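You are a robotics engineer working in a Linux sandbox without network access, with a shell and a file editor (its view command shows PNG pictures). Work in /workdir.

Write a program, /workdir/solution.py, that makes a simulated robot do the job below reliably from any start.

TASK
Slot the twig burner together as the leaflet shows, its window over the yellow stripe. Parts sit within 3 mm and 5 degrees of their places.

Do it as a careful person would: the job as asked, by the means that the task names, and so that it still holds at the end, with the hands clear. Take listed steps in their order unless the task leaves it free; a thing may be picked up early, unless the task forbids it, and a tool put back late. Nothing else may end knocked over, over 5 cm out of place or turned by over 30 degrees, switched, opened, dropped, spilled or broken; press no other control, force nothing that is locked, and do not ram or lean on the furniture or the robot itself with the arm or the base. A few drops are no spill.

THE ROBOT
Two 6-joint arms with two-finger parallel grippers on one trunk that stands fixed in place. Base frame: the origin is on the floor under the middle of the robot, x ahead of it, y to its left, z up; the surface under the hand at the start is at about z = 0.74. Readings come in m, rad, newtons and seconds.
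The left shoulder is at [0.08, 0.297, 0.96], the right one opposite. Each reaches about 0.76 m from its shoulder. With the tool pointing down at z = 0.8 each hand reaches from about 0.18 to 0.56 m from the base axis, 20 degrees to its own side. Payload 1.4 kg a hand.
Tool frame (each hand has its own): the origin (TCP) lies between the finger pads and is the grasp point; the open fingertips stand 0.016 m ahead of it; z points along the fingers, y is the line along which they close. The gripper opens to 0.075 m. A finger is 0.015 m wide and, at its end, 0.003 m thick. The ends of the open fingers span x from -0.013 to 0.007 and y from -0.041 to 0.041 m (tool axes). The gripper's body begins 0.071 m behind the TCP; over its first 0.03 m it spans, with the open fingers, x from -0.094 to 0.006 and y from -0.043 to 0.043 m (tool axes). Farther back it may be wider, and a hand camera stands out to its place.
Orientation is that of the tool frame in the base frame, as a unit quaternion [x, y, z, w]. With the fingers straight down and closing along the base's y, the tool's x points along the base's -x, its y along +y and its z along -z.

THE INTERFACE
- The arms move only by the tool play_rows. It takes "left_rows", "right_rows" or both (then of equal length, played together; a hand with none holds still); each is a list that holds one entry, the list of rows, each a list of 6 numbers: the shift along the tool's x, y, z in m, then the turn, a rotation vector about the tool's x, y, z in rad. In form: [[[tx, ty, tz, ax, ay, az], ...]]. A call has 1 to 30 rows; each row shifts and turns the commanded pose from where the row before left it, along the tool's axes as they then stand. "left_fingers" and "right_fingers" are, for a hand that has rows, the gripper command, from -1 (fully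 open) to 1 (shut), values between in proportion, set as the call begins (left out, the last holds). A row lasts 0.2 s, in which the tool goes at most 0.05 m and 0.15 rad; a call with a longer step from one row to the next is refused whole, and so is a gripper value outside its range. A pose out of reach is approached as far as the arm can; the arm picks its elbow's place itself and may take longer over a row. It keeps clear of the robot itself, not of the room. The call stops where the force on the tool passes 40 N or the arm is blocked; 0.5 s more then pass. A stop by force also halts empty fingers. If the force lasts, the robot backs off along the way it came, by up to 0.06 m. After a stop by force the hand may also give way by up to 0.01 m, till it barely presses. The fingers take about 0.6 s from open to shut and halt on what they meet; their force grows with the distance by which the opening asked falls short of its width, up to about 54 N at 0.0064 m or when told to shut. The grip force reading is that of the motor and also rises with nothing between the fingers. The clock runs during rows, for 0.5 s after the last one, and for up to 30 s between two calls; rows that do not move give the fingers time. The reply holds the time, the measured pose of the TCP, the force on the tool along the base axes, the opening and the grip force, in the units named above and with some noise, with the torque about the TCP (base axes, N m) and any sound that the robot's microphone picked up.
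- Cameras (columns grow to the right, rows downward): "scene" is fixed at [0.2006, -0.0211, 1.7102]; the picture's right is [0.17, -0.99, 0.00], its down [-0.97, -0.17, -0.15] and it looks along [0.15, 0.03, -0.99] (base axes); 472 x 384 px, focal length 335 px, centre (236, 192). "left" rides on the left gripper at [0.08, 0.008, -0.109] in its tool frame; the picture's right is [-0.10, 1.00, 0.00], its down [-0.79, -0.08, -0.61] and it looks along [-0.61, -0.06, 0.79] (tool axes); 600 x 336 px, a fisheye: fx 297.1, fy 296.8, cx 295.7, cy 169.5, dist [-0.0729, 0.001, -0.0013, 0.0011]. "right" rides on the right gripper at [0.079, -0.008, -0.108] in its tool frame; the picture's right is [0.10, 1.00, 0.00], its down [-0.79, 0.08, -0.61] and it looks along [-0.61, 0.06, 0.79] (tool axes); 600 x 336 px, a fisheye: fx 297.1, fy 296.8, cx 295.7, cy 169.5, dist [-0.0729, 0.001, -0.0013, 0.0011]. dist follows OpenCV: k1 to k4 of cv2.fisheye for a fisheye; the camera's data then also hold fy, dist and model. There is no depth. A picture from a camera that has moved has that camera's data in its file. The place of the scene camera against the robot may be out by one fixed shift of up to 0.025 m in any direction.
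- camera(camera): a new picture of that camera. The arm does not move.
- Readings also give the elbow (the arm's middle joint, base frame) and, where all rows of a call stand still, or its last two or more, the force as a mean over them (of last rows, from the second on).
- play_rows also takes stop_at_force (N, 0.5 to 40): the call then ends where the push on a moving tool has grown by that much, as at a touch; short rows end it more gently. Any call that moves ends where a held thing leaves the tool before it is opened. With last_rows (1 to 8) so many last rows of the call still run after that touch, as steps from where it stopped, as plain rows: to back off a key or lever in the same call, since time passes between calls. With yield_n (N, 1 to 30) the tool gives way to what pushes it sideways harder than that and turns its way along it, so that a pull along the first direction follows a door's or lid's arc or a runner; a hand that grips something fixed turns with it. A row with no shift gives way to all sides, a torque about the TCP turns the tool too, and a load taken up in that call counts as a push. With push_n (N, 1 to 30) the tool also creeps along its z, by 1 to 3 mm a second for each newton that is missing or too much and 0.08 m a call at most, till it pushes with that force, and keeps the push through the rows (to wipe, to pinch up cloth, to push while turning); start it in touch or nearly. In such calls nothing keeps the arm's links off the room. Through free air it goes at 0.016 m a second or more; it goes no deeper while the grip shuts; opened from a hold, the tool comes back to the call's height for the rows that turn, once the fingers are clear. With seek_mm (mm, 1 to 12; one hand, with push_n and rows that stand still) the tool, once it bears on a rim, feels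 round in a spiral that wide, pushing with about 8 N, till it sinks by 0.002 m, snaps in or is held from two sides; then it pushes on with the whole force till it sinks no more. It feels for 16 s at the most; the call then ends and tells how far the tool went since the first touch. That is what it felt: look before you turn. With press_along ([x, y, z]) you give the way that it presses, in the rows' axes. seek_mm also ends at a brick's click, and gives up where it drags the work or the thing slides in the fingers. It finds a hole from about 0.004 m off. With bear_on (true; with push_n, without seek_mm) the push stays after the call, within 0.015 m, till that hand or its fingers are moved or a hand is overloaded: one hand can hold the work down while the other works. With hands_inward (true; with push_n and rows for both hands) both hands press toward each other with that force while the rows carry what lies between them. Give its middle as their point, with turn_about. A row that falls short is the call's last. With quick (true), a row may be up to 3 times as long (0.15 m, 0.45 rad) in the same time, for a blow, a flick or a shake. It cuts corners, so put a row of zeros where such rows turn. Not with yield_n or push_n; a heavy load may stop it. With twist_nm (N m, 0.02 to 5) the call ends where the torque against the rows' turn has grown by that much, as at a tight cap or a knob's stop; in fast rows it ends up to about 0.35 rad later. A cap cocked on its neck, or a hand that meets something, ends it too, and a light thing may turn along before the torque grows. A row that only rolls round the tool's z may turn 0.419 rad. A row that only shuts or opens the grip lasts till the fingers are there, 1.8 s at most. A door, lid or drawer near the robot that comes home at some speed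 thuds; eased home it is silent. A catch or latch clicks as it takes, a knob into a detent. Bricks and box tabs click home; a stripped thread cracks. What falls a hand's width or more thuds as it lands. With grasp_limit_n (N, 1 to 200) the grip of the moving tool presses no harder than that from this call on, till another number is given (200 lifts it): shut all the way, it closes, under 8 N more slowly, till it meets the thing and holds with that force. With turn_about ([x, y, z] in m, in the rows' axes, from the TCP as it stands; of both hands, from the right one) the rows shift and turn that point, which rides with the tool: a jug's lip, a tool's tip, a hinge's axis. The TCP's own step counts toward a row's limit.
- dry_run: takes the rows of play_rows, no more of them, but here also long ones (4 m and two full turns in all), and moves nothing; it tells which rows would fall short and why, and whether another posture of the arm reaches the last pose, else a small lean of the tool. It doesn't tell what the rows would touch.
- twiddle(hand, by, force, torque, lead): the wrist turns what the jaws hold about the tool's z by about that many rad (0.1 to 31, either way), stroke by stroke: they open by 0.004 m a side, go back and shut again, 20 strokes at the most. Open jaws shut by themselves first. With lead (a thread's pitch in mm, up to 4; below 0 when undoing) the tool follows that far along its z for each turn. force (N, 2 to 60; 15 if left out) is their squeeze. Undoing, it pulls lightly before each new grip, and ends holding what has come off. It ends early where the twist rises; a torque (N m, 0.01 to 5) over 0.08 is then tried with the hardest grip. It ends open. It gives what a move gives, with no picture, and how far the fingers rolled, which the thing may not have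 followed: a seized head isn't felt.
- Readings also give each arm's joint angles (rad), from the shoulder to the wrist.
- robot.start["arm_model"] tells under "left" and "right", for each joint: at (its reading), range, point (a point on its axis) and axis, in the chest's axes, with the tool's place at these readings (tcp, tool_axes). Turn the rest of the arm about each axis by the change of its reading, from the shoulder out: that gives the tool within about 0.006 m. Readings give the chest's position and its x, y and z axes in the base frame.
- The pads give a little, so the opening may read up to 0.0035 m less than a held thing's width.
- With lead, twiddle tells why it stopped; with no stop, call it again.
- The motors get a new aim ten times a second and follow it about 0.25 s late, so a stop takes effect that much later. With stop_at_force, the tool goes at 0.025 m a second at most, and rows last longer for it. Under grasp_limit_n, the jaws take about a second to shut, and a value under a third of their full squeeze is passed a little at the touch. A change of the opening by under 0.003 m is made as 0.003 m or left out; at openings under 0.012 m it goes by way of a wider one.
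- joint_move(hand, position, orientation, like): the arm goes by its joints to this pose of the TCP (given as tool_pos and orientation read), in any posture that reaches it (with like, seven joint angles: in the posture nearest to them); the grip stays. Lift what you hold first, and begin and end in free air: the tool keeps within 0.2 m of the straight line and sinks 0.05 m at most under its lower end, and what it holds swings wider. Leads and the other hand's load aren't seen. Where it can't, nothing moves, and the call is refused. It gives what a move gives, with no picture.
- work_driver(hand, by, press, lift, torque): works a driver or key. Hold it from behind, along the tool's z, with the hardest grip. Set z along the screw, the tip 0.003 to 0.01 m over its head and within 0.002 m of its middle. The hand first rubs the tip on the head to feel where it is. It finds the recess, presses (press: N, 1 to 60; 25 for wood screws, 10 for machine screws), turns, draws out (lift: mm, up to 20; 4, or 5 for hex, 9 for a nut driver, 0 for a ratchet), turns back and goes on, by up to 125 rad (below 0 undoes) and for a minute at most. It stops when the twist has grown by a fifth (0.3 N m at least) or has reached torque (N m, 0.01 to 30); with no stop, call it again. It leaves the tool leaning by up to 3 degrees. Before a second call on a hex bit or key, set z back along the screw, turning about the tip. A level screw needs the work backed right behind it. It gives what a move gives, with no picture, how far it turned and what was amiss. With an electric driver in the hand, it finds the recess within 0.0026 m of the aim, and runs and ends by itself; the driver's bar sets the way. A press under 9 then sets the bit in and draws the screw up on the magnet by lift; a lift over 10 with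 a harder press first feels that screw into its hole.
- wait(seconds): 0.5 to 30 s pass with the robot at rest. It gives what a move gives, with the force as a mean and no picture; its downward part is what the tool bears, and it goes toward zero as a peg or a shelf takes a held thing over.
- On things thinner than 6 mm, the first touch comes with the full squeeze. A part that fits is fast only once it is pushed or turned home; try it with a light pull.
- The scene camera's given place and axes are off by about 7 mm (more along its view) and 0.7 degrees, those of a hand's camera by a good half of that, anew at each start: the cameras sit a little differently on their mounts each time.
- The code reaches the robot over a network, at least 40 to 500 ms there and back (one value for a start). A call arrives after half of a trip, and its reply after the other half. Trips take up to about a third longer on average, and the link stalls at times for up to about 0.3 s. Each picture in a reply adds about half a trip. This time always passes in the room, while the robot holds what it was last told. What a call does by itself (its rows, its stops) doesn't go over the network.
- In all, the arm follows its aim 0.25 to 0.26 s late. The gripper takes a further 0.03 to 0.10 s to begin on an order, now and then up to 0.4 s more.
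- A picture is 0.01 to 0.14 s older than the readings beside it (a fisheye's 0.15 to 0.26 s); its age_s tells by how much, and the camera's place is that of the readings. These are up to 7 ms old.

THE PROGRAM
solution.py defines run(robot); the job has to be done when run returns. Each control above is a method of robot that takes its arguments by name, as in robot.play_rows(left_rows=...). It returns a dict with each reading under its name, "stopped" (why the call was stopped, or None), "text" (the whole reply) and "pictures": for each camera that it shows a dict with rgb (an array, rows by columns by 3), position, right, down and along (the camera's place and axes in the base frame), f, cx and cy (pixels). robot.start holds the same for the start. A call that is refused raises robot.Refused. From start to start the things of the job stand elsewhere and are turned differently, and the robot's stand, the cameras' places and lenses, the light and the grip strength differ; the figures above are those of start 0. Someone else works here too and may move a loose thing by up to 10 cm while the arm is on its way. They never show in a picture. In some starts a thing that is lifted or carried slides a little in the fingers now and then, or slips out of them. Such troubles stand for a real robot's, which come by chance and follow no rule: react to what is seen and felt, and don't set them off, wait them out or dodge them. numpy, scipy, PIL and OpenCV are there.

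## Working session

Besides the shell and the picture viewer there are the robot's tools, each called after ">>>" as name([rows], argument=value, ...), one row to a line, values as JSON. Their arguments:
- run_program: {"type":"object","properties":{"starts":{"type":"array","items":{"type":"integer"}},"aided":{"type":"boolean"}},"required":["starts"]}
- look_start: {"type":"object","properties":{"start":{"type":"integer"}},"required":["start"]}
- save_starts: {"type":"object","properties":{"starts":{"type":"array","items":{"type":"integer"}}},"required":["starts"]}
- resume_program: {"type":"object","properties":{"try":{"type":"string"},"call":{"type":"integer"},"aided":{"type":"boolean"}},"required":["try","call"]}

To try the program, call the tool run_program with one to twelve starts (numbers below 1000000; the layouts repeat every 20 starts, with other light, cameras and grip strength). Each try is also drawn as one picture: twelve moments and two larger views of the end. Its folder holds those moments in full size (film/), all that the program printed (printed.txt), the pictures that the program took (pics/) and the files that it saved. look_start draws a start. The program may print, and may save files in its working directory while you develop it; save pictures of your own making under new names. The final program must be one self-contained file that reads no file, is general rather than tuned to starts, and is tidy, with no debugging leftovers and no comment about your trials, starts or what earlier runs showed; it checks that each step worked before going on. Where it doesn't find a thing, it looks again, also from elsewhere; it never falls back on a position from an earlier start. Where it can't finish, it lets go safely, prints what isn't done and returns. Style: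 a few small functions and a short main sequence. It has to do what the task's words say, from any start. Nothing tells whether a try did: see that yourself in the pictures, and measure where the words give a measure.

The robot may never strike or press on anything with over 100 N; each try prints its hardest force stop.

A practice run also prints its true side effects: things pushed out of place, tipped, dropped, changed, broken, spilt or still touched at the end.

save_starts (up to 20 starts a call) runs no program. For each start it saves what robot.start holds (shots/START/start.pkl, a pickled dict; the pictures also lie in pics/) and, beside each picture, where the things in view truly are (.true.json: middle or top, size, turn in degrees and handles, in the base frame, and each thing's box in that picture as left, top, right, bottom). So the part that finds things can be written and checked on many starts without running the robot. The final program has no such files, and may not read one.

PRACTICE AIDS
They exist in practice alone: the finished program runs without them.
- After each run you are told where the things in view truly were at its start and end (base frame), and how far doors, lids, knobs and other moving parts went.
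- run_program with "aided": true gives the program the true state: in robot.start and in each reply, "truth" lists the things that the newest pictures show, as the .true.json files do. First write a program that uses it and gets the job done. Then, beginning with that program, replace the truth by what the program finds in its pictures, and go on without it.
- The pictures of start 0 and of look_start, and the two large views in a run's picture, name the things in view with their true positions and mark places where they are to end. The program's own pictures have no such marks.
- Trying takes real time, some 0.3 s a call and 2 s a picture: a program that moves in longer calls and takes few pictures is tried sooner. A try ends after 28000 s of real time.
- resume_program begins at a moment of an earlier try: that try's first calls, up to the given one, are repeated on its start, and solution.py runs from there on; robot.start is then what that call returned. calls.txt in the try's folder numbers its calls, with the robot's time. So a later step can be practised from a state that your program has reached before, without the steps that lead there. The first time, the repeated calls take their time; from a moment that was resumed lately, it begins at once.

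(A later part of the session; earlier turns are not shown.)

View /workdir/view/a.png

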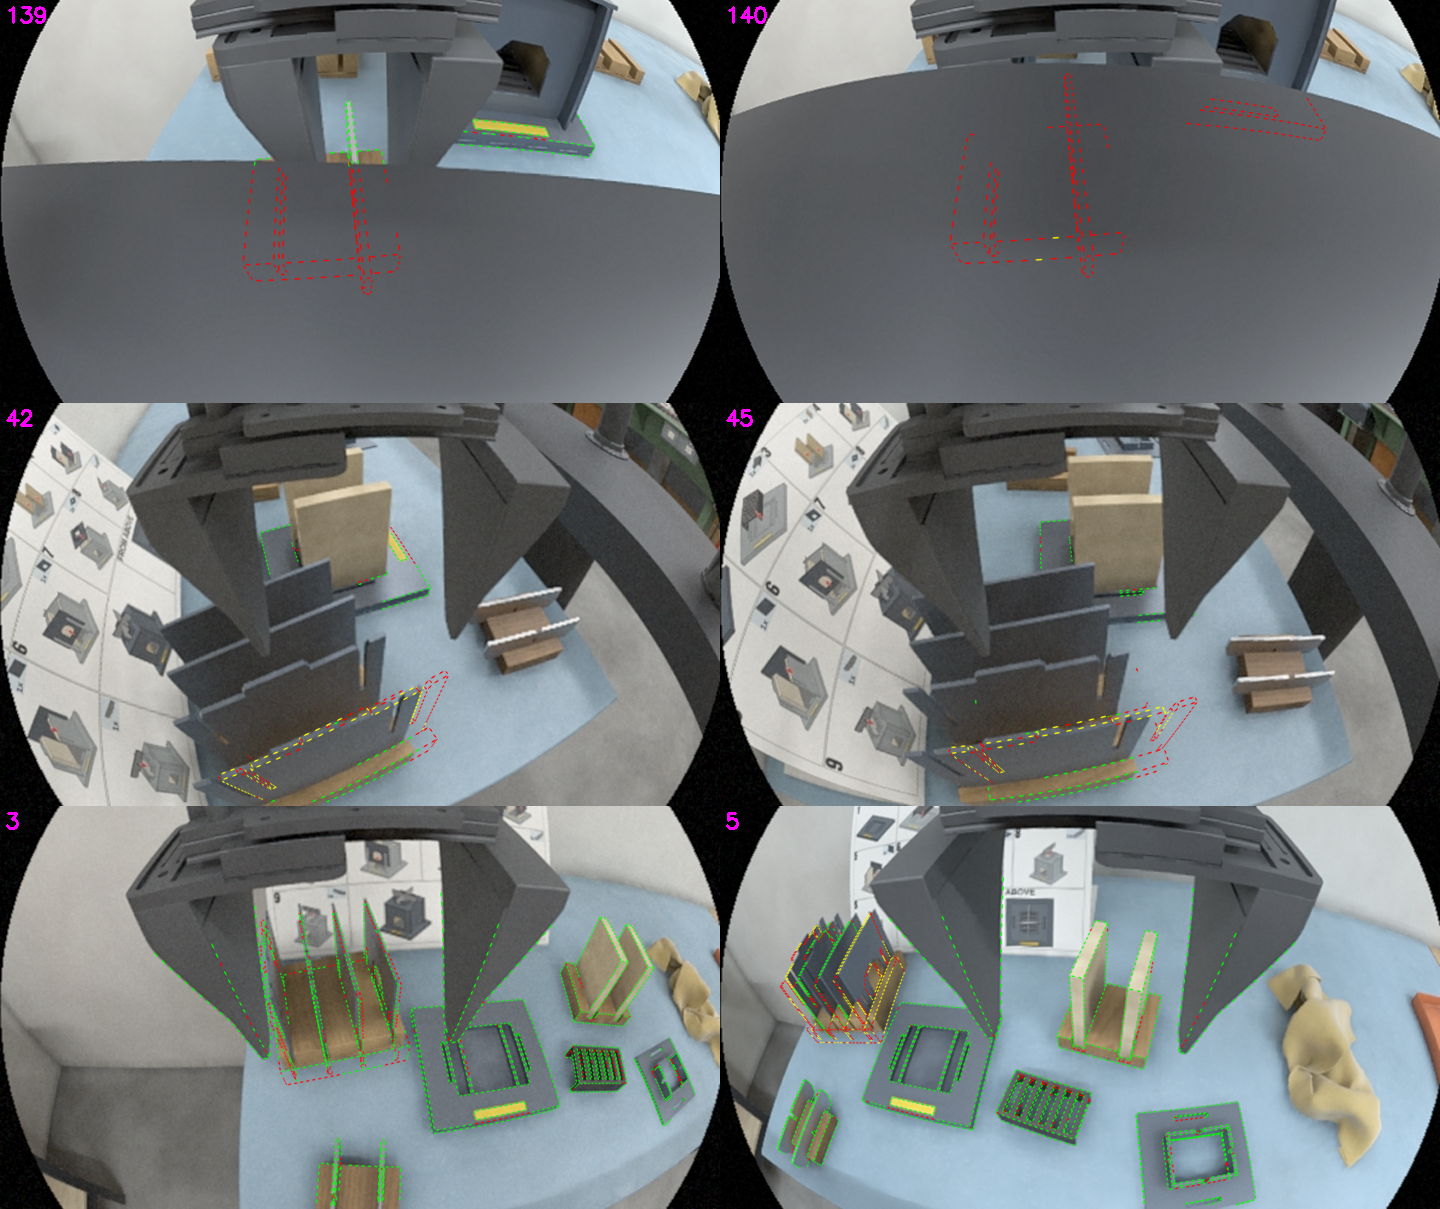

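```bash
cd /workdir && grep -m1 -A42 'mark pick right liner' runs/032_start88/log.txt | grep . | sed 's/  */ /g; s/ sd \[[^]]*\] \[[^]]*\]//' | cut -c1-210 | head -24; echo;  grep -m1 -A52 'mark pick right side' runs/032_start91/log.txt | grep . | sed 's/  */ /g; s/ sd \[[^]]*\] \[[^]]*\]//' | cut -c1-250 | sed -n 7,40p
```

```text
== mark pick right liner call 95
 grip right (0, 20, 0, 0, 0.0, 0.0)
look 29 r | foot plate ok n170 q0.71 d1.9/0.1 | liner comb ok n37 q0.63 d2.8/0.3 | right liner ok n68 q0.83 d0.9/0.5 
 grip right (0, 20, 0, 0, 0.0, 0.0)
look 30 r | foot plate ok n44 q0.57 d2.2/0.2 | liner comb ok n78 q0.65 d0.2/0.3 | right liner ok n39 q0.85 d0.2/0.0 
look 31 r | foot plate ok n58 q0.66 d1.0/0.1 | liner comb ok n75 q0.76 d0.1/0.1 | right liner ok n45 q0.84 d0.3/0.0 
look 32 r | foot plate ok n65 q0.69 d0.7/0.1 | liner comb ok n92 q0.76 d0.2/0.1 | right liner ok n55 q0.84 d1.9/0.1 
 > gripped off [ 128.3 -184.8 1.8] [-0.1 0. 7.2] F [0.9 0.4 0.3] w 0.0125 lag [-0.3 -1.7 2.3] tcp in part [ -2.7 -0.1 105.7] call 106
look 33 r | foot plate ok n52 q0.62 d0.3/0.0 | right liner ok n52 q0.85 d1.5/0.9 
 > lifted off [ 128.5 -184.5 34.6] [-0.2 -0.6 6.8] F [ 1.3 0.6 -2.7] w 0.0125 lag [ -5.6 -2.1 -15.4] tcp in part [ -2.1 -0.1 107. ] call 110
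look 34 r | foot plate ok n76 q0.71 d0.9/0.1 | right liner ok n54 q0.60 d0.3/0.1 
== mark fit right liner call 113
look 35 l | foot plate ok n183 q0.76 d1.7/0.1 | right liner ok n72 q0.57 d2.2/0.3 | fire grate ok n87 q0.67 d0.5/0.1 | left liner ok n55 q0.81 d0.1/0.1 
look 36 r | foot plate ok n76 q0.71 d0.2/0.1 | right liner ok n53 q0.59 d0.0/0.0 | fire grate ok n249 q0.66 d0.3/0.1 | left liner ok n75 q0.83 d0.3/0.2 
 [-3. -3. -3.5 5. 4. ] [-2.6 -3.1 5.1]
look 37 r | foot plate ok n59 q0.80 d0.5/0.0 | right liner ok n53 q0.59 d0.3/0.1 
 > missed off [ 8.6 3.5 27. ] [ 0.6 -0.5 -0.2] F [-1.5 -1.1 -2.8] w 0.0125 lag [-3.9 -6.3 -8. ] tcp in part [ -1.3 0. 105.8] call 124
look 38 l | foot plate ok n183 q0.80 d0.4/0.1 | right liner ok n53 q0.60 d0.3/0.1 | fire grate ok n87 q0.65 d0.5/0.1 | left liner ok n55 q0.81 d0.1/0.1 
look 39 r | foot plate ok n59 q0.80 d0.2/0.1 | right liner ok n54 q0.59 d0.0/0.0 | fire grate ok n162 q0.65 d0.7/0.3 | left liner ok n66 q0.84 d0.4/0.3 
 [-3. -3. -3.5 5. 4. ] [-2.2 -2.9 5.2]
look 40 r | foot plate ok n60 q0.80 d0.3/0.0 | right liner ok n54 q0.59 d0.3/0.0 
 > missed off [ 8.5 3.5 28.8] [ 0.5 -0.5 -0.1] F [-1.9 -1.3 -3.6] w 0.0125 lag [-3.4 -5.7 -6.4] tcp in part [ -1.3 0. 105.5] call 135
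look 41 l | foot plate ok n183 q0.81 d0.3/0.1 | right liner ok n54 q0.60 d0.2/0.0 | fire grate ok n87 q0.67 d0.5/0.1 | left liner ok n55 q0.83 d0.1/0.1 
look 42 r | foot plate ok n59 q0.79 d0.2/0.1 | right liner ok n54 q0.59 d0.0/0.0 | fire grate ok n161 q0.63 d0.7/0.3 | left liner ok n66 q0.85 d0.3/0.2 

look 56 l | foot plate ok n20 q0.83 d0.6/0.1 | plate comb ok n65 q0.82 d0.5/0.0 | right side plate ok n145 q0.75 d1.0/0.3 
 > gripped off [ 71.8 267.4 1. ] [ 0.2 -0. 6.2] F [0.6 0.3 0. ] w 0.0026 lag [ 0.2 -0.4 -0.3] tcp in part [ -2.3 -0.7 130. ] call 217
look 57 l | foot plate ok n14 q0.73 d0.4/0.0 | right side plate ok n51 q0.62 d1.1/0.6 
 > lifted off [ 70.3 268.7 45.4] [-0.1 0.3 5.5] F [ 0.3 0.4 -3.6] w 0.0026 lag [ -5.4 -1.9 -15.1] tcp in part [ -2.3 -2.6 129.5] call 220
look 58 l | foot plate ok n53 q0.74 d0.3/0.1 | right side plate ok n56 q0.68 d1.0/0.4 
== mark fit right side plate call 223
look 59 r | foot plate ok n145 q0.69 d1.1/0.3 | right side plate ok n185 q0.61 d1.9/0.3 | fire grate ok n20 q0.63 d0.1/0.0 | left liner ok n54 q0.83 d0.4/0.4 
look 60 l | foot plate ok n63 q0.77 d0.2/0.0 | right side plate ok n47 q0.60 d0.0/0.0 | fire grate ok n162 q0.58 d0.6/0.4 | left liner ok n70 q0.84 d0.2/0.7 | right liner ok n69 q0.82 d0.2/0.3 
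 [-3. -3. -3.5 5. 4. ] [-3.1 -1.7 6.6]
look 61 l | foot plate ok n38 q0.63 d0.8/0.1 | right side plate ok n48 q0.67 d0.1/0.0 
 > missed off [ 4.6 4.9 20.1] [ 0.3 -0.4 0.2] F [ 0.2 0.4 -3.2] w 0.0023 lag [ -4.2 0.6 -15. ] tcp in part [ -1.5 -2.7 128. ] call 234
look 62 r | foot plate ok n173 q0.77 d0.3/0.0 | right side plate ok n184 q0.62 d1.1/0.2 | fire grate ok n29 q0.51 d0.1/0.0 | left liner ok n41 q0.83 d0.4/0.3 
look 63 l | foot plate ok n46 q0.65 d0.1/0.0 | right side plate ok n46 q0.73 d0.0/0.0 | fire grate ok n164 q0.64 d0.8/0.5 | left liner ok n60 q0.85 d0.2/0.5 | right liner ok n23 q0.86 d0.1/0.2 
 [-3. -3. -3.5 5. 4. ] [-4.5 -0.9 5.9]
look 64 l | foot plate ok n40 q0.76 d0.6/0.1 | right side plate ok n44 q0.65 d0.1/0.0 
 > missed off [ 4.5 2.9 23.8] [ 0.3 -0.6 0.1] F [-0.3 -0.1 -3.4] w 0.0023 lag [ -4.1 1.3 -10.6] tcp in part [ -1.5 -2.8 128.2] call 243
look 65 r | foot plate ok n173 q0.78 d0.3/0.0 | right side plate ok n185 q0.55 d0.6/0.3 | fire grate ok n27 q0.51 d0.1/0.0 | left liner ok n39 q0.83 d0.4/0.3 
look 66 l | foot plate ok n41 q0.77 d0.1/0.0 | right side plate ok n44 q0.66 d0.0/0.0 | fire grate ok n159 q0.61 d0.7/0.5 | left liner ok n60 q0.85 d0.2/0.5 | right liner ok n41 q0.79 d0.1/0.0 
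 [-3. -3. -3.5 5. 4. ] [-2.7 -3.4 5.9]
look 67 l | foot plate ok n40 q0.64 d0.1/0.0 | right side plate ok n44 q0.70 d0.1/0.0 
 > missed off [ 3.9 4.9 21.5] [ 0.2 -0.5 -0.1] F [ 0.4 0.1 -3.7] w 0.0023 lag [ -4.4 0.3 -15.3] tcp in part [ -1.5 -2.8 128.3] call 253
look 68 r | foot plate ok n172 q0.77 d0.2/0.0 | right side plate ok n185 q0.61 d2.1/0.1 | fire grate ok n25 q0.55 d0.1/0.0 | left liner ok n41 q0.81 d0.4/0.2 
look 69 l | foot plate ok n46 q0.59 d0.2/0.0 | right side plate ok n43 q0.69 d0.0/0.0 | fire grate ok n169 q0.61 d0.8/0.4 | left liner ok n60 q0.84 d0.1/0.1 | right liner ok n23 q0.84 d0.2/0.2 
 [-3. -3. -3.5 5. 4. ] [-4. -2.3 5. ]
look 70 l | foot plate ok n40 q0.66 d0.6/0.1 | right side plate ok n43 q0.73 d0.3/0.1 
 > missed off [ 2.1 4.3 21.6] [ 0.1 -0.2 -0. ] F [ 0.3 -0.3 -3. ] w 0.0023 lag [ -5.3 2.1 -16.3] tcp in part [ -1.5 -2.9 129.7] call 264
look 71 r | foot plate ok n171 q0.78 d0.3/0.0 | right side plate ok n187 q0.77 d3.8/0.8 | fire grate ok n20 q0.64 d0.1/0.0 | left liner ok n41 q0.81 d0.4/0.2 
look 72 l | foot plate ok n46 q0.59 d0.5/0.0 | right side plate ok n43 q0.72 d0.0/0.0 | fire grate ok n169 q0.58 d0.8/0.2 | left liner ok n61 q0.84 d0.1/0.2 | right liner ok n23 q0.79 d0.2/0.3 
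 [-3. -3. -3.5 5. 4. ] [-4.2 -2.2 2.6]
 [-3. -3. -3.9 5. 4. 0. 6. ] [-4.1 -1.3 2.1]
 [-3. -3. -4.3 5. 4. 0. 12. ] [-4.3 -0. 2. ]
 [-3. -3. -4.7 5. 4. 0. 18. ] [-4.5 2.2 -1.4]
 [-3 0 -9 5 4 0 3] [-4.4 1.7 -1.6]
 [ 0 0 -8 5 4 12 4] [-1.9 1.6 -1.4]
```

```bash
cd /workdir && wc -l src/*.py && cat src/00_head.py src/10_shape.py src/15_parts.py
```

```text
   78 src/00_head.py
   71 src/10_shape.py
   62 src/15_parts.py
  112 src/20_picture.py
   91 src/30_belief.py
   69 src/35_part.py
  205 src/40_arm.py
  133 src/50_bench.py
   97 src/55_search.py
  162 src/60_plan.py
  187 src/65_fitting.py
  326 src/70_job.py
 1593 total
from collections import namedtuple
from contextlib import suppress
from itertools import product

import cv2
import numpy as np
from scipy.linalg import block_diag
from scipy.ndimage import gaussian_filter1d
from scipy.sparse.csgraph import dijkstra
from scipy.spatial.transform import Rotation

MM, DEG = 1e-3, np.pi / 180
X, Y, Z = np.eye(3)
TABLE = 0.74
DOWN = np.diag([-1., 1, -1, 1])


class Trouble(Exception):
    """A step that could not be done."""


class Slip(Exception):
    """The held part has left the fingers."""


# ---------------------------------------------------------------- poses

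def pose(shift=(0, 0, 0), turn=(0, 0, 0)):
    """A 4 x 4 pose from a shift and a rotation vector or matrix."""
    turn = np.asarray(turn, float)
    result = np.eye(4)
    result[:3, :3] = turn if turn.ndim == 2 else cv2.Rodrigues(turn)[0]
    result[:3, 3] = shift
    return result


def inverse(a):
    return np.linalg.inv(a)


def carry(a, points):
    """Points that are given in the frame `a`, in the frame that `a` is given in."""
    return points @ a[:3, :3].T + a[:3, 3]


def raised(a, height):
    return pose(height * Z) @ a


def pointing(point, yaw, pitch):
    """A tool pose with the fingers down, pitched forward and then turned about the vertical (degrees)."""
    return pose(point, yaw * DEG * Z) @ pose(turn=-pitch * DEG * Y) @ DOWN


def step_of(a):
    """The shift and the rotation vector of a pose, as six numbers."""
    return np.r_[a[:3, 3], Rotation.from_matrix(a[:3, :3]).as_rotvec()]


def stepped(a, step):
    return a @ pose(step[:3], step[3:])


def adjoint(a):
    """Takes a small step in the frame `a` to the same motion in the frame that `a` is given in."""
    turn = a[:3, :3]
    return np.block([[turn, np.cross(a[:3, 3], turn.T).T], [np.zeros((3, 3)), turn]])


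def between(a, b, count):
    """So many even steps on the straight way from one pose to another."""
    step = step_of(inverse(a) @ b)
    return [stepped(a, step * (k + 1) / count) for k in range(count)]


def unit(v):
    return v / (np.linalg.norm(v, axis=-1, keepdims=True) + 1e-12)


# ---------------------------------------------------------------- shapes (mm)

def rectangle(u0, u1, v0, v1):
    return [(u0, v0), (u1, v0), (u1, v1), (u0, v1)]


def mirrored(half):
    """A symmetric outline from its right half, given from the bottom up."""
    return list(half) + [(-u, v) for u, v in half[::-1]]


def prism(outline, low, high, axes='xyz', holes=()):
    """The faces of an outline with holes that is drawn out along the last of the axes."""
    basis = np.array([np.eye(3)['xyz'.index(a)] for a in axes])
    loops = [np.array(outline, float)] + [np.array(hole[::-1], float) for hole in holes]
    below, above = ([np.c_[loop, np.full(len(loop), w)] @ basis for loop in loops] for w in (low, high))
    faces = [above, [loop[::-1] for loop in below]]
    for a, b in zip(below, above):
        faces += [[np.array([a[i - 1], a[i], b[i], b[i - 1]])] for i in range(len(a))]
    return faces if np.linalg.det(basis) > 0 else [[loop[::-1] for loop in face] for face in faces]


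def block(x0, x1, y0, y1, z0, z1):
    return prism(rectangle(x0, x1, y0, y1), z0, z1)


class Shape:
    """Flat faces, which hide what lies behind them, and short pieces of their edges, which are looked for."""

    def __init__(self, faces, plain=(), piece=7):
        loops = [(i, loop * MM) for i, face in enumerate(list(faces) + list(plain)) for loop in face]
        self.a = np.vstack([loop for _, loop in loops])
        self.b = np.vstack([np.roll(loop, -1, 0) for _, loop in loops])
        self.face = np.concatenate([np.full(len(loop), i) for i, loop in loops])
        self.first = np.flatnonzero(np.diff(self.face, prepend=-1))
        self.normal = unit(np.add.reduceat(np.cross(self.a, self.b), self.first))
        self.middle, self.half = (self.a.max(0) + self.a.min(0)) / 2, np.ptp(self.a, axis=0) / 2
        self.radius = np.linalg.norm(self.a - self.middle, axis=1).max()
        gap = np.abs(self.a[:, None] - self.b).sum(2) + np.abs(self.b[:, None] - self.a).sum(2)
        self.beside = np.where(gap.min(1) < 1e-7, self.face[gap.argmin(1)], -1)
        length = np.linalg.norm(self.b - self.a, axis=1) / MM
        flat = (np.sum(self.normal[self.face] * self.normal[self.beside], 1) > 0.97) & (self.beside >= 0)
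        wanted = (self.face < len(faces)) & (self.face > self.beside) & (length > 1.5) & ~flat
        count = np.where(wanted, np.ceil(length / piece), 0).astype(int)
        self.edge = np.repeat(np.arange(len(count)), count)
        self.share = np.concatenate([(np.arange(n) + 0.5) / max(n, 1) for n in count])
        along = (self.b - self.a)[self.edge]
        self.point = self.a[self.edge] + along * self.share[:, None]
        self.reach = along / count[self.edge, None] / 2

    def hides(self, eye, points):
        """Which of the points lie behind this shape, seen from the eye (all in its own frame)."""
        hidden = np.zeros(len(points), bool)
        rays = points - eye
        near = np.linalg.norm(np.cross(unit(rays), self.middle - eye), axis=1) < self.radius
        height = np.sum((eye - self.a[self.first]) * self.normal, 1)
        front = height > 0
        if not near.any() or not front.any():
            return hidden
        rays, use = rays[near], front[self.face]
        depth = -height[front] / np.minimum(rays @ self.normal[front].T, -1e-12)
        ahead = depth < 1 - 0.4 * MM / np.linalg.norm(rays, axis=1, keepdims=True)
        a, b = self.a[use] - eye, self.b[use] - eye
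        across = np.cross(rays, (0.31, 0.52, 0.79))
        above_a, above_b = across @ a.T > 0, across @ b.T > 0
        crossing = (above_a != above_b) & ((rays @ np.cross(a, b).T > 0) == above_a)
        starts = np.flatnonzero(np.diff(self.face[use], prepend=-1))
        hidden[near] = (np.logical_xor.reduceat(crossing, starts, axis=1) & ahead).any(1)
        return hidden


STRIPE = (-70.85, -60.85, -30, 30)


def sheet(half, holes=()):
    return Shape(prism(mirrored(half), -1.5, 1.5, 'xzy', holes), piece=6)


def foot_shape():
    holes = [rectangle(-41.6, 41.6, *y) for y in ((-43.2, -29.2), (-26.5, 26.5), (29.2, 43.2))]
    holes += [rectangle(-25.7, 25.7, y - 2, y + 2) for y in (-48.05, 48.05)]
    stripe = [np.c_[rectangle(*STRIPE), np.full(4, 12.05)]]
    return Shape(prism(rectangle(-75, 75, -75, 75), 0, 12, holes=holes) + [stripe], block(-44, 44, -52, 52, 0, 4))


def grate_shape():
    gaps = [rectangle(x - 3.5, x + 3.5, -22.3, 22.3) for x in (np.arange(6) - 2.5) * 12.7]
    top = prism(rectangle(-41, 41, -26, 26), 18, 24, holes=gaps)
    rails = prism(mirrored([(22.3, 18), (22.3, 0), (26, 0), (26, 24)]), -41, 41, 'yzx')
    return Shape(top[:2] + top[6:] + [face for face in rails if face[0][:, 2].min() < 18], piece=6)


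def flue_shape():
    holes = [rectangle(-31, 31, -24.7, 24.7)] + [rectangle(-19, 19, y - 2.5, y + 2.5) for y in (-48, 48)]
    faces = prism(rectangle(-58, 58, -58, 58), 0, 3, holes=holes)
    for half, (low, high), axes in ((33.9, (24.7, 27.7), 'xzy'), (24.7, (31, 33.9), 'yzx')):
        wall = mirrored([(half, 3), (half, 20), (4, 20), (2, 16), (2, 12)])
        faces += prism(wall, low, high, axes) + prism(wall, -high, -low, axes)
    return Shape(faces, piece=6)


def comb_shape(length, width, height, slots, gap):
    outline = [(-width / 2, 0), (width / 2, 0), (width / 2, height)]
    for y in sorted(slots, reverse=True):
        outline += [(y + gap / 2, height), (y + gap / 2, 6), (y - gap / 2, 6), (y - gap / 2, height)]
    return Shape(prism(outline + [(-width / 2, height)], -length / 2, length / 2, 'yzx'))


def hand_shape(opening):
    """The two fingers, whose edges are looked for, and the rest of the hand, which only hides things."""
    def ring(side, z, near, far):
        inner = opening / 2 + 0.2 - 0.052 * z
        return np.array([(7.35, inner, z), (7.35, opening / 2 + near, z), (0.922 * z - 17.2, opening / 2 + far, z),
                         (0.922 * z - 17.2, inner, z)]) * (1, side, 1)

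    fingers, rest = [], block(-94, 8, -50, 50, -101, -66) + block(-78, -10, -34, 34, -270, -101)
    for side in (1, -1):
        rings = [ring(side, 13.9, 2.95, 2), ring(side, -12.6, 7.5, 3.5), ring(side, -50, 22.8, 8)]
        loops = [rings[0]] + [np.array([a[i], a[i - 1], b[i - 1], b[i]]) for a, b in zip(rings, rings[1:]) for i in range(4)]
        fingers += [[loop[::side]] for loop in loops]
        rest += block(-90, 8, *sorted((side * (opening / 2 + 2), side * (opening / 2 + 24))), -66, -50)
    return Shape(fingers, rest + block(-20, 12, -65, 65, -80, -64) + block(68, 94, -20, 20, -135, -114), piece=4)


SIDE_PLATE = [(23, 0), (25, 3.5), (25, 7), (62, 7), (62, 117), (52, 117), (49.9, 111.5), (49.9, 62), (46.1, 62),
              (46.1, 111.5), (44, 117), (18, 117), (18, 120.4), (16.5, 124)]
END_PLATE = [(44.1, 0), (46.1, 5.5), (46.1, 55.3), (49.9, 55.3), (49.9, 5.5), (51.9, 0), (62, 0), (62, 110)]
WINDOW = mirrored([(22, 18), (22, 51), (11, 62)])
LOWER_BAR = [(28, 0), (30, 5), (50, 5), (56, 17), (56, 33), (3.9, 33), (2, 28), (2, 17)]
UPPER_BAR = [(2, 17), (2, 5), (3.9, 0), (22, 0), (24, 5), (50, 5), (56, 17), (56, 33)]
```

```bash
cd /workdir && cat src/20_picture.py src/30_belief.py src/35_part.py
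```

```text
# ---------------------------------------------------------------- pictures

class Picture:
    """A picture with its lens."""

    def __init__(self, data):
        self.data = data
        axes = Rotation.from_matrix(np.array([data['right'], data['down'], data['along']]).T).as_matrix()
        self.given = pose(data['position'], axes)
        self.rgb = np.asarray(data['rgb'], np.float32)
        self.height, self.width = self.rgb.shape[:2]
        red, green, blue = np.moveaxis(255 * (self.rgb / 255) ** 2.2, 2, 0)
        tint = cv2.GaussianBlur(np.dstack([red - blue, red + blue - 2 * green]), (0, 0), 0.7)
        self.tones = np.dstack([(red + green + blue) / 3, tint[..., 0] * 0.7, tint[..., 1] * 0.3])

    def project(self, points):
        """Pixels of points that are given in the camera's frame."""
        d, flat = self.data, points[..., :2]
        if 'dist' not in d:
            return flat / np.maximum(points[..., 2:], 1e-3) * d['f'] + (d['cx'], d['cy'])
        radius = np.linalg.norm(flat, axis=-1, keepdims=True) + 1e-12
        angle = np.arctan2(radius, points[..., 2:])
        bent = angle * np.polyval(np.r_[d['dist'][::-1], 1], np.minimum(angle, 1.5) ** 2)
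        return flat / radius * bent * (d['f'], d['fy']) + (d['cx'], d['cy'])

    def shows(self, pixels, border=3):
        u, v = pixels[..., 0], pixels[..., 1]
        inside = (u > border) & (v > border) & (u < self.width - 1 - border) & (v < self.height - 1 - border)
        if 'dist' in self.data:
            inside &= np.hypot(u - self.data['cx'], v - self.data['cy']) < 296 - border
        return inside

    def read(self, image, pixels):
        flat = pixels.reshape(len(pixels), -1, 2).astype(np.float32)
        values = cv2.remap(image, flat, None, cv2.INTER_LINEAR, borderMode=cv2.BORDER_REPLICATE)
        return values.reshape(pixels.shape[:-1] + image.shape[2:])


class Edges:
    """The edge pieces of a shape that a picture should show, and the steps of tone found across each."""

    def __init__(self, picture, shape, place, others):
        """`place` is the shape's pose in the camera's frame; `others` lists shapes with such poses."""
        eye = inverse(place)[:3, 3]
        sight = unit(eye - shape.point)
        faces = np.c_[shape.face[shape.edge], shape.beside[shape.edge]]
        facing = np.where(faces >= 0, np.sum(shape.normal[faces] * sight[:, None], 2), -1)
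        points = carry(place, shape.point)
        pixel = picture.project(points)
        along = picture.project(carry(place, shape.point + shape.reach)) - pixel
        keep = np.flatnonzero((facing.max(1) > 0.02) & picture.shows(pixel) & (np.linalg.norm(along, axis=1) > 1))
        for other, other_place in others:
            back = inverse(other_place)
            keep = keep[~other.hides(back[:3, 3], carry(back, points[keep]))]
        self.picture, self.index, self.pixel, self.along = picture, keep, pixel[keep], along[keep]
        self.across = unit(self.along) @ np.array([[0, 1], [-1, 0]])
        moved = [picture.project(points[keep] + 1e-5 * axis) for axis in place[:3, :3].T]
        slope = np.stack([np.sum((m - self.pixel) * self.across, 1) / 1e-5 for m in moved], 1)
        self.slope = np.c_[slope, np.cross(shape.point[keep], slope)]

    def search(self, span, most=6):
        """Finds the strongest steps within `span` pixels of each piece."""
        offsets = np.arange(-np.ceil(span) - 3, np.ceil(span) + 3.1, 0.5)
        grid = (self.pixel[:, None, None] + offsets[:, None, None] * self.across[:, None, None]
                + np.linspace(-0.8, 0.8, 5)[:, None] * self.along[:, None, None])
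        profile = self.picture.read(self.picture.tones, grid).mean(2)
        change = 2 * gaussian_filter1d(profile, 1.2, axis=1, order=1)
        size = np.linalg.norm(change, axis=2) * self.picture.shows(grid[:, :, 2], 1)
        level = 2.2 * gaussian_filter1d(profile[..., 0], 3, axis=1)[:, 1:-1] + 6
        before, here, after = size[:, :-2], size[:, 1:-1], size[:, 2:]
        peaks = np.where((here > before) & (here >= after) & (before > 0) & (after > 0), here / level, 0)
        spot = offsets[1:-1] + 0.25 * (before - after) / np.minimum(before - 2 * here + after, -1e-9)
        order = np.argsort(-peaks, axis=1)[:, :most]
        self.size = np.take_along_axis(peaks, order, 1)
        self.offset = np.where(self.size > 0, np.take_along_axis(spot, order, 1), 1e3)
        self.worth = self.size ** 3 / (self.size ** 3 + 0.02 ** 3)
        self.worth *= np.sqrt(self.size / (self.size.max(1, keepdims=True) + 1e-9))

    def weights(self, steps, blur):
        miss = self.offset - (steps @ self.slope.T)[..., None]
        return miss, self.worth * np.exp(-0.5 * np.minimum((miss / blur) ** 2, 50))

    def match(self, spread, rng):
        """The step of the shape, drawn from the covariance `spread`, that best lays its edges on the picture's."""
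        wide = np.sqrt(np.sum(self.slope @ spread * self.slope, 1))
        span = np.clip(3 * np.percentile(wide, 80), 3, 45)
        self.search(span, int(4 + span / 4))
        root = np.linalg.cholesky(spread + 1e-14 * np.eye(6))
        prior = np.linalg.inv(root @ root.T)
        blur = np.clip(span / 10, 0.8, 2.5)
        line = np.arange(-span - 3, span + 3, 0.5)
        table = np.log1p(4 * np.sum(self.worth[:, None] * np.exp(-0.5 * ((self.offset[:, None] - line[:, None]) / blur) ** 2), 2))
        draws = rng.normal(size=(int(300 * span), 6))
        cell = np.clip((draws @ (self.slope @ root).T - line[0]) * 2 + 0.5, 0, len(line) - 1).astype(int)
        rough = table[np.arange(len(table)), cell].sum(1) / 4 - 0.5 * np.sum(draws ** 2, 1)
        steps = np.vstack([np.zeros(6), draws[np.argsort(-rough)[:30]] @ root.T])
        for blur in np.r_[np.geomspace(blur, 0.6, 7), 0.6, 0.6]:
            miss, near = self.weights(steps, blur)
            share = near / (near.sum(2, keepdims=True) + 0.15)
            firm = np.einsum('hn,ni,nj->hij', share.sum(2), self.slope, self.slope, optimize=True) / (2 * blur) ** 2
            pull = np.sum(share * miss, 2) @ self.slope / (2 * blur) ** 2 - steps @ prior
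            steps = steps + np.linalg.solve(firm + prior, pull[..., None])[..., 0]
        miss, near = self.weights(steps, 0.6)
        score = np.log1p(4 * near.sum(2)).sum(1) / 4 - 0.5 * np.sum(steps @ prior * steps, 1)
        best = score.argmax()
        self.step, self.firm = steps[best], firm[best]
        self.share = near[best] / (near[best].sum(1, keepdims=True) + 0.15)
        self.quality = self.share.sum(1).mean()
        apart = np.sqrt(np.mean(((steps - self.step) @ self.slope.T) ** 2, 1)) > 1
        self.lead = score[best] - score[apart].max(initial=-np.inf)



# ---------------------------------------------------------------- what is known, and how well

def doubt(shift, turn):
    """Six standard deviations from one or three in mm and one or three in degrees."""
    return np.r_[np.broadcast_to(shift, 3) * MM, np.broadcast_to(turn, 3) * DEG]


class Belief:
    """A Kalman filter over the errors of the arms and of the bodies' poses."""

    def __init__(self):
        self.cover = np.zeros((0, 0))
        self.members = []

    def enrol(self, member, doubts):
        first = len(self.cover)
        self.cover = block_diag(self.cover, np.diag(np.square(doubts)))
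        self.members.append(member)
        return np.arange(first, len(self.cover))

    def slopes(self, cells=(), values=None):
        """How six numbers change with each of the errors."""
        result = np.zeros((6, len(self.cover)))
        result[:, list(cells)] = np.eye(6, len(cells)) if values is None else values
        return result

    def spread(self, slopes):
        return slopes @ self.cover @ slopes.T

    def rewrite(self, cells, slopes, fresh):
        """Makes the errors in these cells a linear function of all errors, plus a fresh covariance."""
        self.cover[cells] = slopes @ self.cover
        self.cover[:, cells] = self.cover @ slopes.T
        self.cover[np.ix_(cells, cells)] += fresh

    def learn(self, expect, seen, firm):
        """Takes in a pose seen with the information `firm`; `expect` gives the believed pose and its slopes."""
        total = np.zeros(len(self.cover))
        for _ in range(3):
            place, slopes = expect()
            gain = self.cover @ slopes.T @ np.linalg.solve(np.eye(6) + firm @ self.spread(slopes), firm)
            change = gain @ (slopes @ total - step_of(inverse(seen) @ place)) - total
            total += change
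            for member in self.members:
                member.correct(change[member.cells])
        self.cover -= gain @ slopes @ self.cover
        self.cover = (self.cover + self.cover.T) / 2


class Body:
    """A rigid thing on the table or in a hand. Its frame lies under its middle, x along its length."""

    def __init__(self, belief, name, shape, wooden=False, stripe=None):
        self.belief, self.name, self.shape, self.wooden, self.stripe = belief, name, shape, wooden, stripe
        self.holder, self.place = None, None
        self.cells = belief.enrol(self, np.zeros(6))

    def correct(self, step):
        if self.place is not None:
            self.place = stepped(self.place, step)

    @property
    def pose(self):
        return self.holder.tool @ self.place if self.holder else self.place

    @property
    def box(self):
        return self.pose @ pose(self.shape.middle), self.shape.half

    def slopes(self):
        own = self.belief.slopes(self.cells, adjoint(self.pose))
        return own + self.holder.slopes() if self.holder else own

    def put(self, place, doubts, on=None):
        """Believes it to be at this place in the base frame, or in the frame of the body that it stands on."""
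        self.holder, self.place = None, place if on is None else on.pose @ place
        slopes = self.belief.slopes() if on is None else adjoint(inverse(self.place)) @ on.slopes()
        self.belief.rewrite(self.cells, slopes, np.diag(doubts ** 2))

    def loosen(self, doubts, frame=np.eye(4)):
        """Allows for shifts and turns along the axes of a frame that is given in its own."""
        lever = adjoint(frame) * doubts
        self.belief.cover[np.ix_(self.cells, self.cells)] += lever @ lever.T

    def hand_to(self, holder):
        """From now on it moves with this arm, or with none."""
        now, slopes = self.pose, self.slopes() - (holder.slopes() if holder else 0)
        self.holder, self.place = holder, inverse(holder.tool) @ now if holder else now
        self.belief.rewrite(self.cells, adjoint(inverse(now)) @ slopes, 0)


Berth = namedtuple('Berth', 'base place entry')  # a place in the frame of a body, and the way from its rim down to it


class Part(Body):
    """A part of the burner. It waits in its `slot`, if it has one, and belongs on its `seat`; `berth` is the one
    of the two where it now stands, and `home` is where it can be put back."""

    def __init__(self, belief, name, shape, seat, hold, spans, weight, corner=(0, 0), shifts=(0,), leans=(0,)):
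        """In mm: `hold` is how far the fingertips reach below its top, `spans` its width between them at each
        yaw of the hand and `corner` the point that goes in first."""
        super().__init__(belief, name, shape)
        self.seat, self.hold, self.spans, self.weight = seat, hold * MM, spans, weight
        self.corner, self.shifts, self.leans = np.r_[corner, 0] * MM, shifts, leans
        self.height, self.slot, self.home, self.berth, self.barred = 2 * shape.half[2], None, None, None, []

    @property
    def done(self):
        return self.berth is self.seat

    def grip(self, yaw, pitch, shift):
        """The tool's pose in the part's frame."""
        tips = (max(7.3 * np.sin(pitch * DEG), -14 * np.sin(pitch * DEG)) + 14 * np.cos(pitch * DEG)) * MM
        level = self.height - self.hold + tips
        return pose(turn=yaw * DEG * Z) @ pointing(((shift - 4 * np.sin(pitch * DEG)) * MM, 0, level), 0, pitch)

    def leaning(self, lean):
        """A turn about the part's length, between the fingers."""
        pivot = (self.height - self.hold / 2) * Z
        return pose(pivot, lean * DEG * X) @ pose(-pivot)

    def balls(self):
        """Balls that fill the part, in the frame that its place is given in."""
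        radius = np.clip(self.shape.half.min() * 1.3, 10 * MM, 14 * MM)
        inner = np.maximum(self.shape.half - radius * 0.6, 0)
        spots = np.stack(np.meshgrid(*[np.linspace(-h, h, int(h / 0.013) + 1 + (h > 0)) for h in inner]), -1).reshape(-1, 3)
        return np.c_[carry(self.place, spots + self.shape.middle), np.full(len(spots), radius)]


def make_parts(belief, foot):
    """The parts in the leaflet's order."""
    def make(name, shape, seat, *args, **more):
        x, y, z, yaw, entry = seat
        return Part(belief, name, shape, Berth(foot, pose(np.array([x, y, z]) * MM, yaw * DEG * Z), entry * MM), *args, **more)

    liner, side = Shape(block(-41, 41, -6.5, 6.5, 0, 114)), sheet(SIDE_PLATE)
    return [make('fire grate', grate_shape(), (0, 0, 4, 0, 8), 13, [52], 2, (41, 26), (0, 15, -15), (0, 11, -11)),
            make('left liner', liner, (0, 36.2, 4, 0, 8), 24, [13], 2, (41, 6.5)),
            make('right liner', liner, (0, -36.2, 4, 0, 8), 24, [13], 2, (41, 6.5)),
            make('right side plate', side, (0, -48, 5, 0, 7), 7, [3], 3.2, (23, 1.5)),
            make('left side plate', side, (0, 48, 5, 0, 7), 7, [3], 3.2, (23, 1.5)),
            make('plain plate', sheet(END_PLATE), (48, 0, 12, 90, 110), 16, [3], 3),
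            make('window plate', sheet(END_PLATE, [WINDOW]), (-48, 0, 12, 90, 110), 16, [3], 3),
            make('flue top', flue_shape(), (0, 0, 122, 0, 7), 12, [55.4, 67.8], 3),
            make('lower pot bar', sheet(LOWER_BAR), (0, 0, 129, 0, 13), 14, [3], 0.7, shifts=(0, 20, 35, -20, -35)),
            make('upper pot bar', sheet(UPPER_BAR), (0, 0, 129, 90, 33), 14, [3], 0.7, shifts=(20, 35, -30, -40))]


def make_combs(belief, parts):
    """The combs, each with the y of the slot in which a part stands."""
    combs = []
    for name, size, gap, slots in (('liner comb', (90, 100, 24), 14.5, {1: 26, 2: -26}),
                                   ('plate comb', (130, 135, 32), 4.5, {3: 54, 4: 18, 5: -18, 6: -54}),
                                   ('bar comb', (70, 75, 18), 4.5, {8: 20, 9: -20})):
        combs.append(Body(belief, name, comb_shape(*size, slots.values(), gap), wooden=True))
        for index, y in slots.items():
            parts[index].berth = parts[index].slot = Berth(combs[-1], pose((0, y * MM, 6 * MM)), (size[2] - 6) * MM)
    return combs
```

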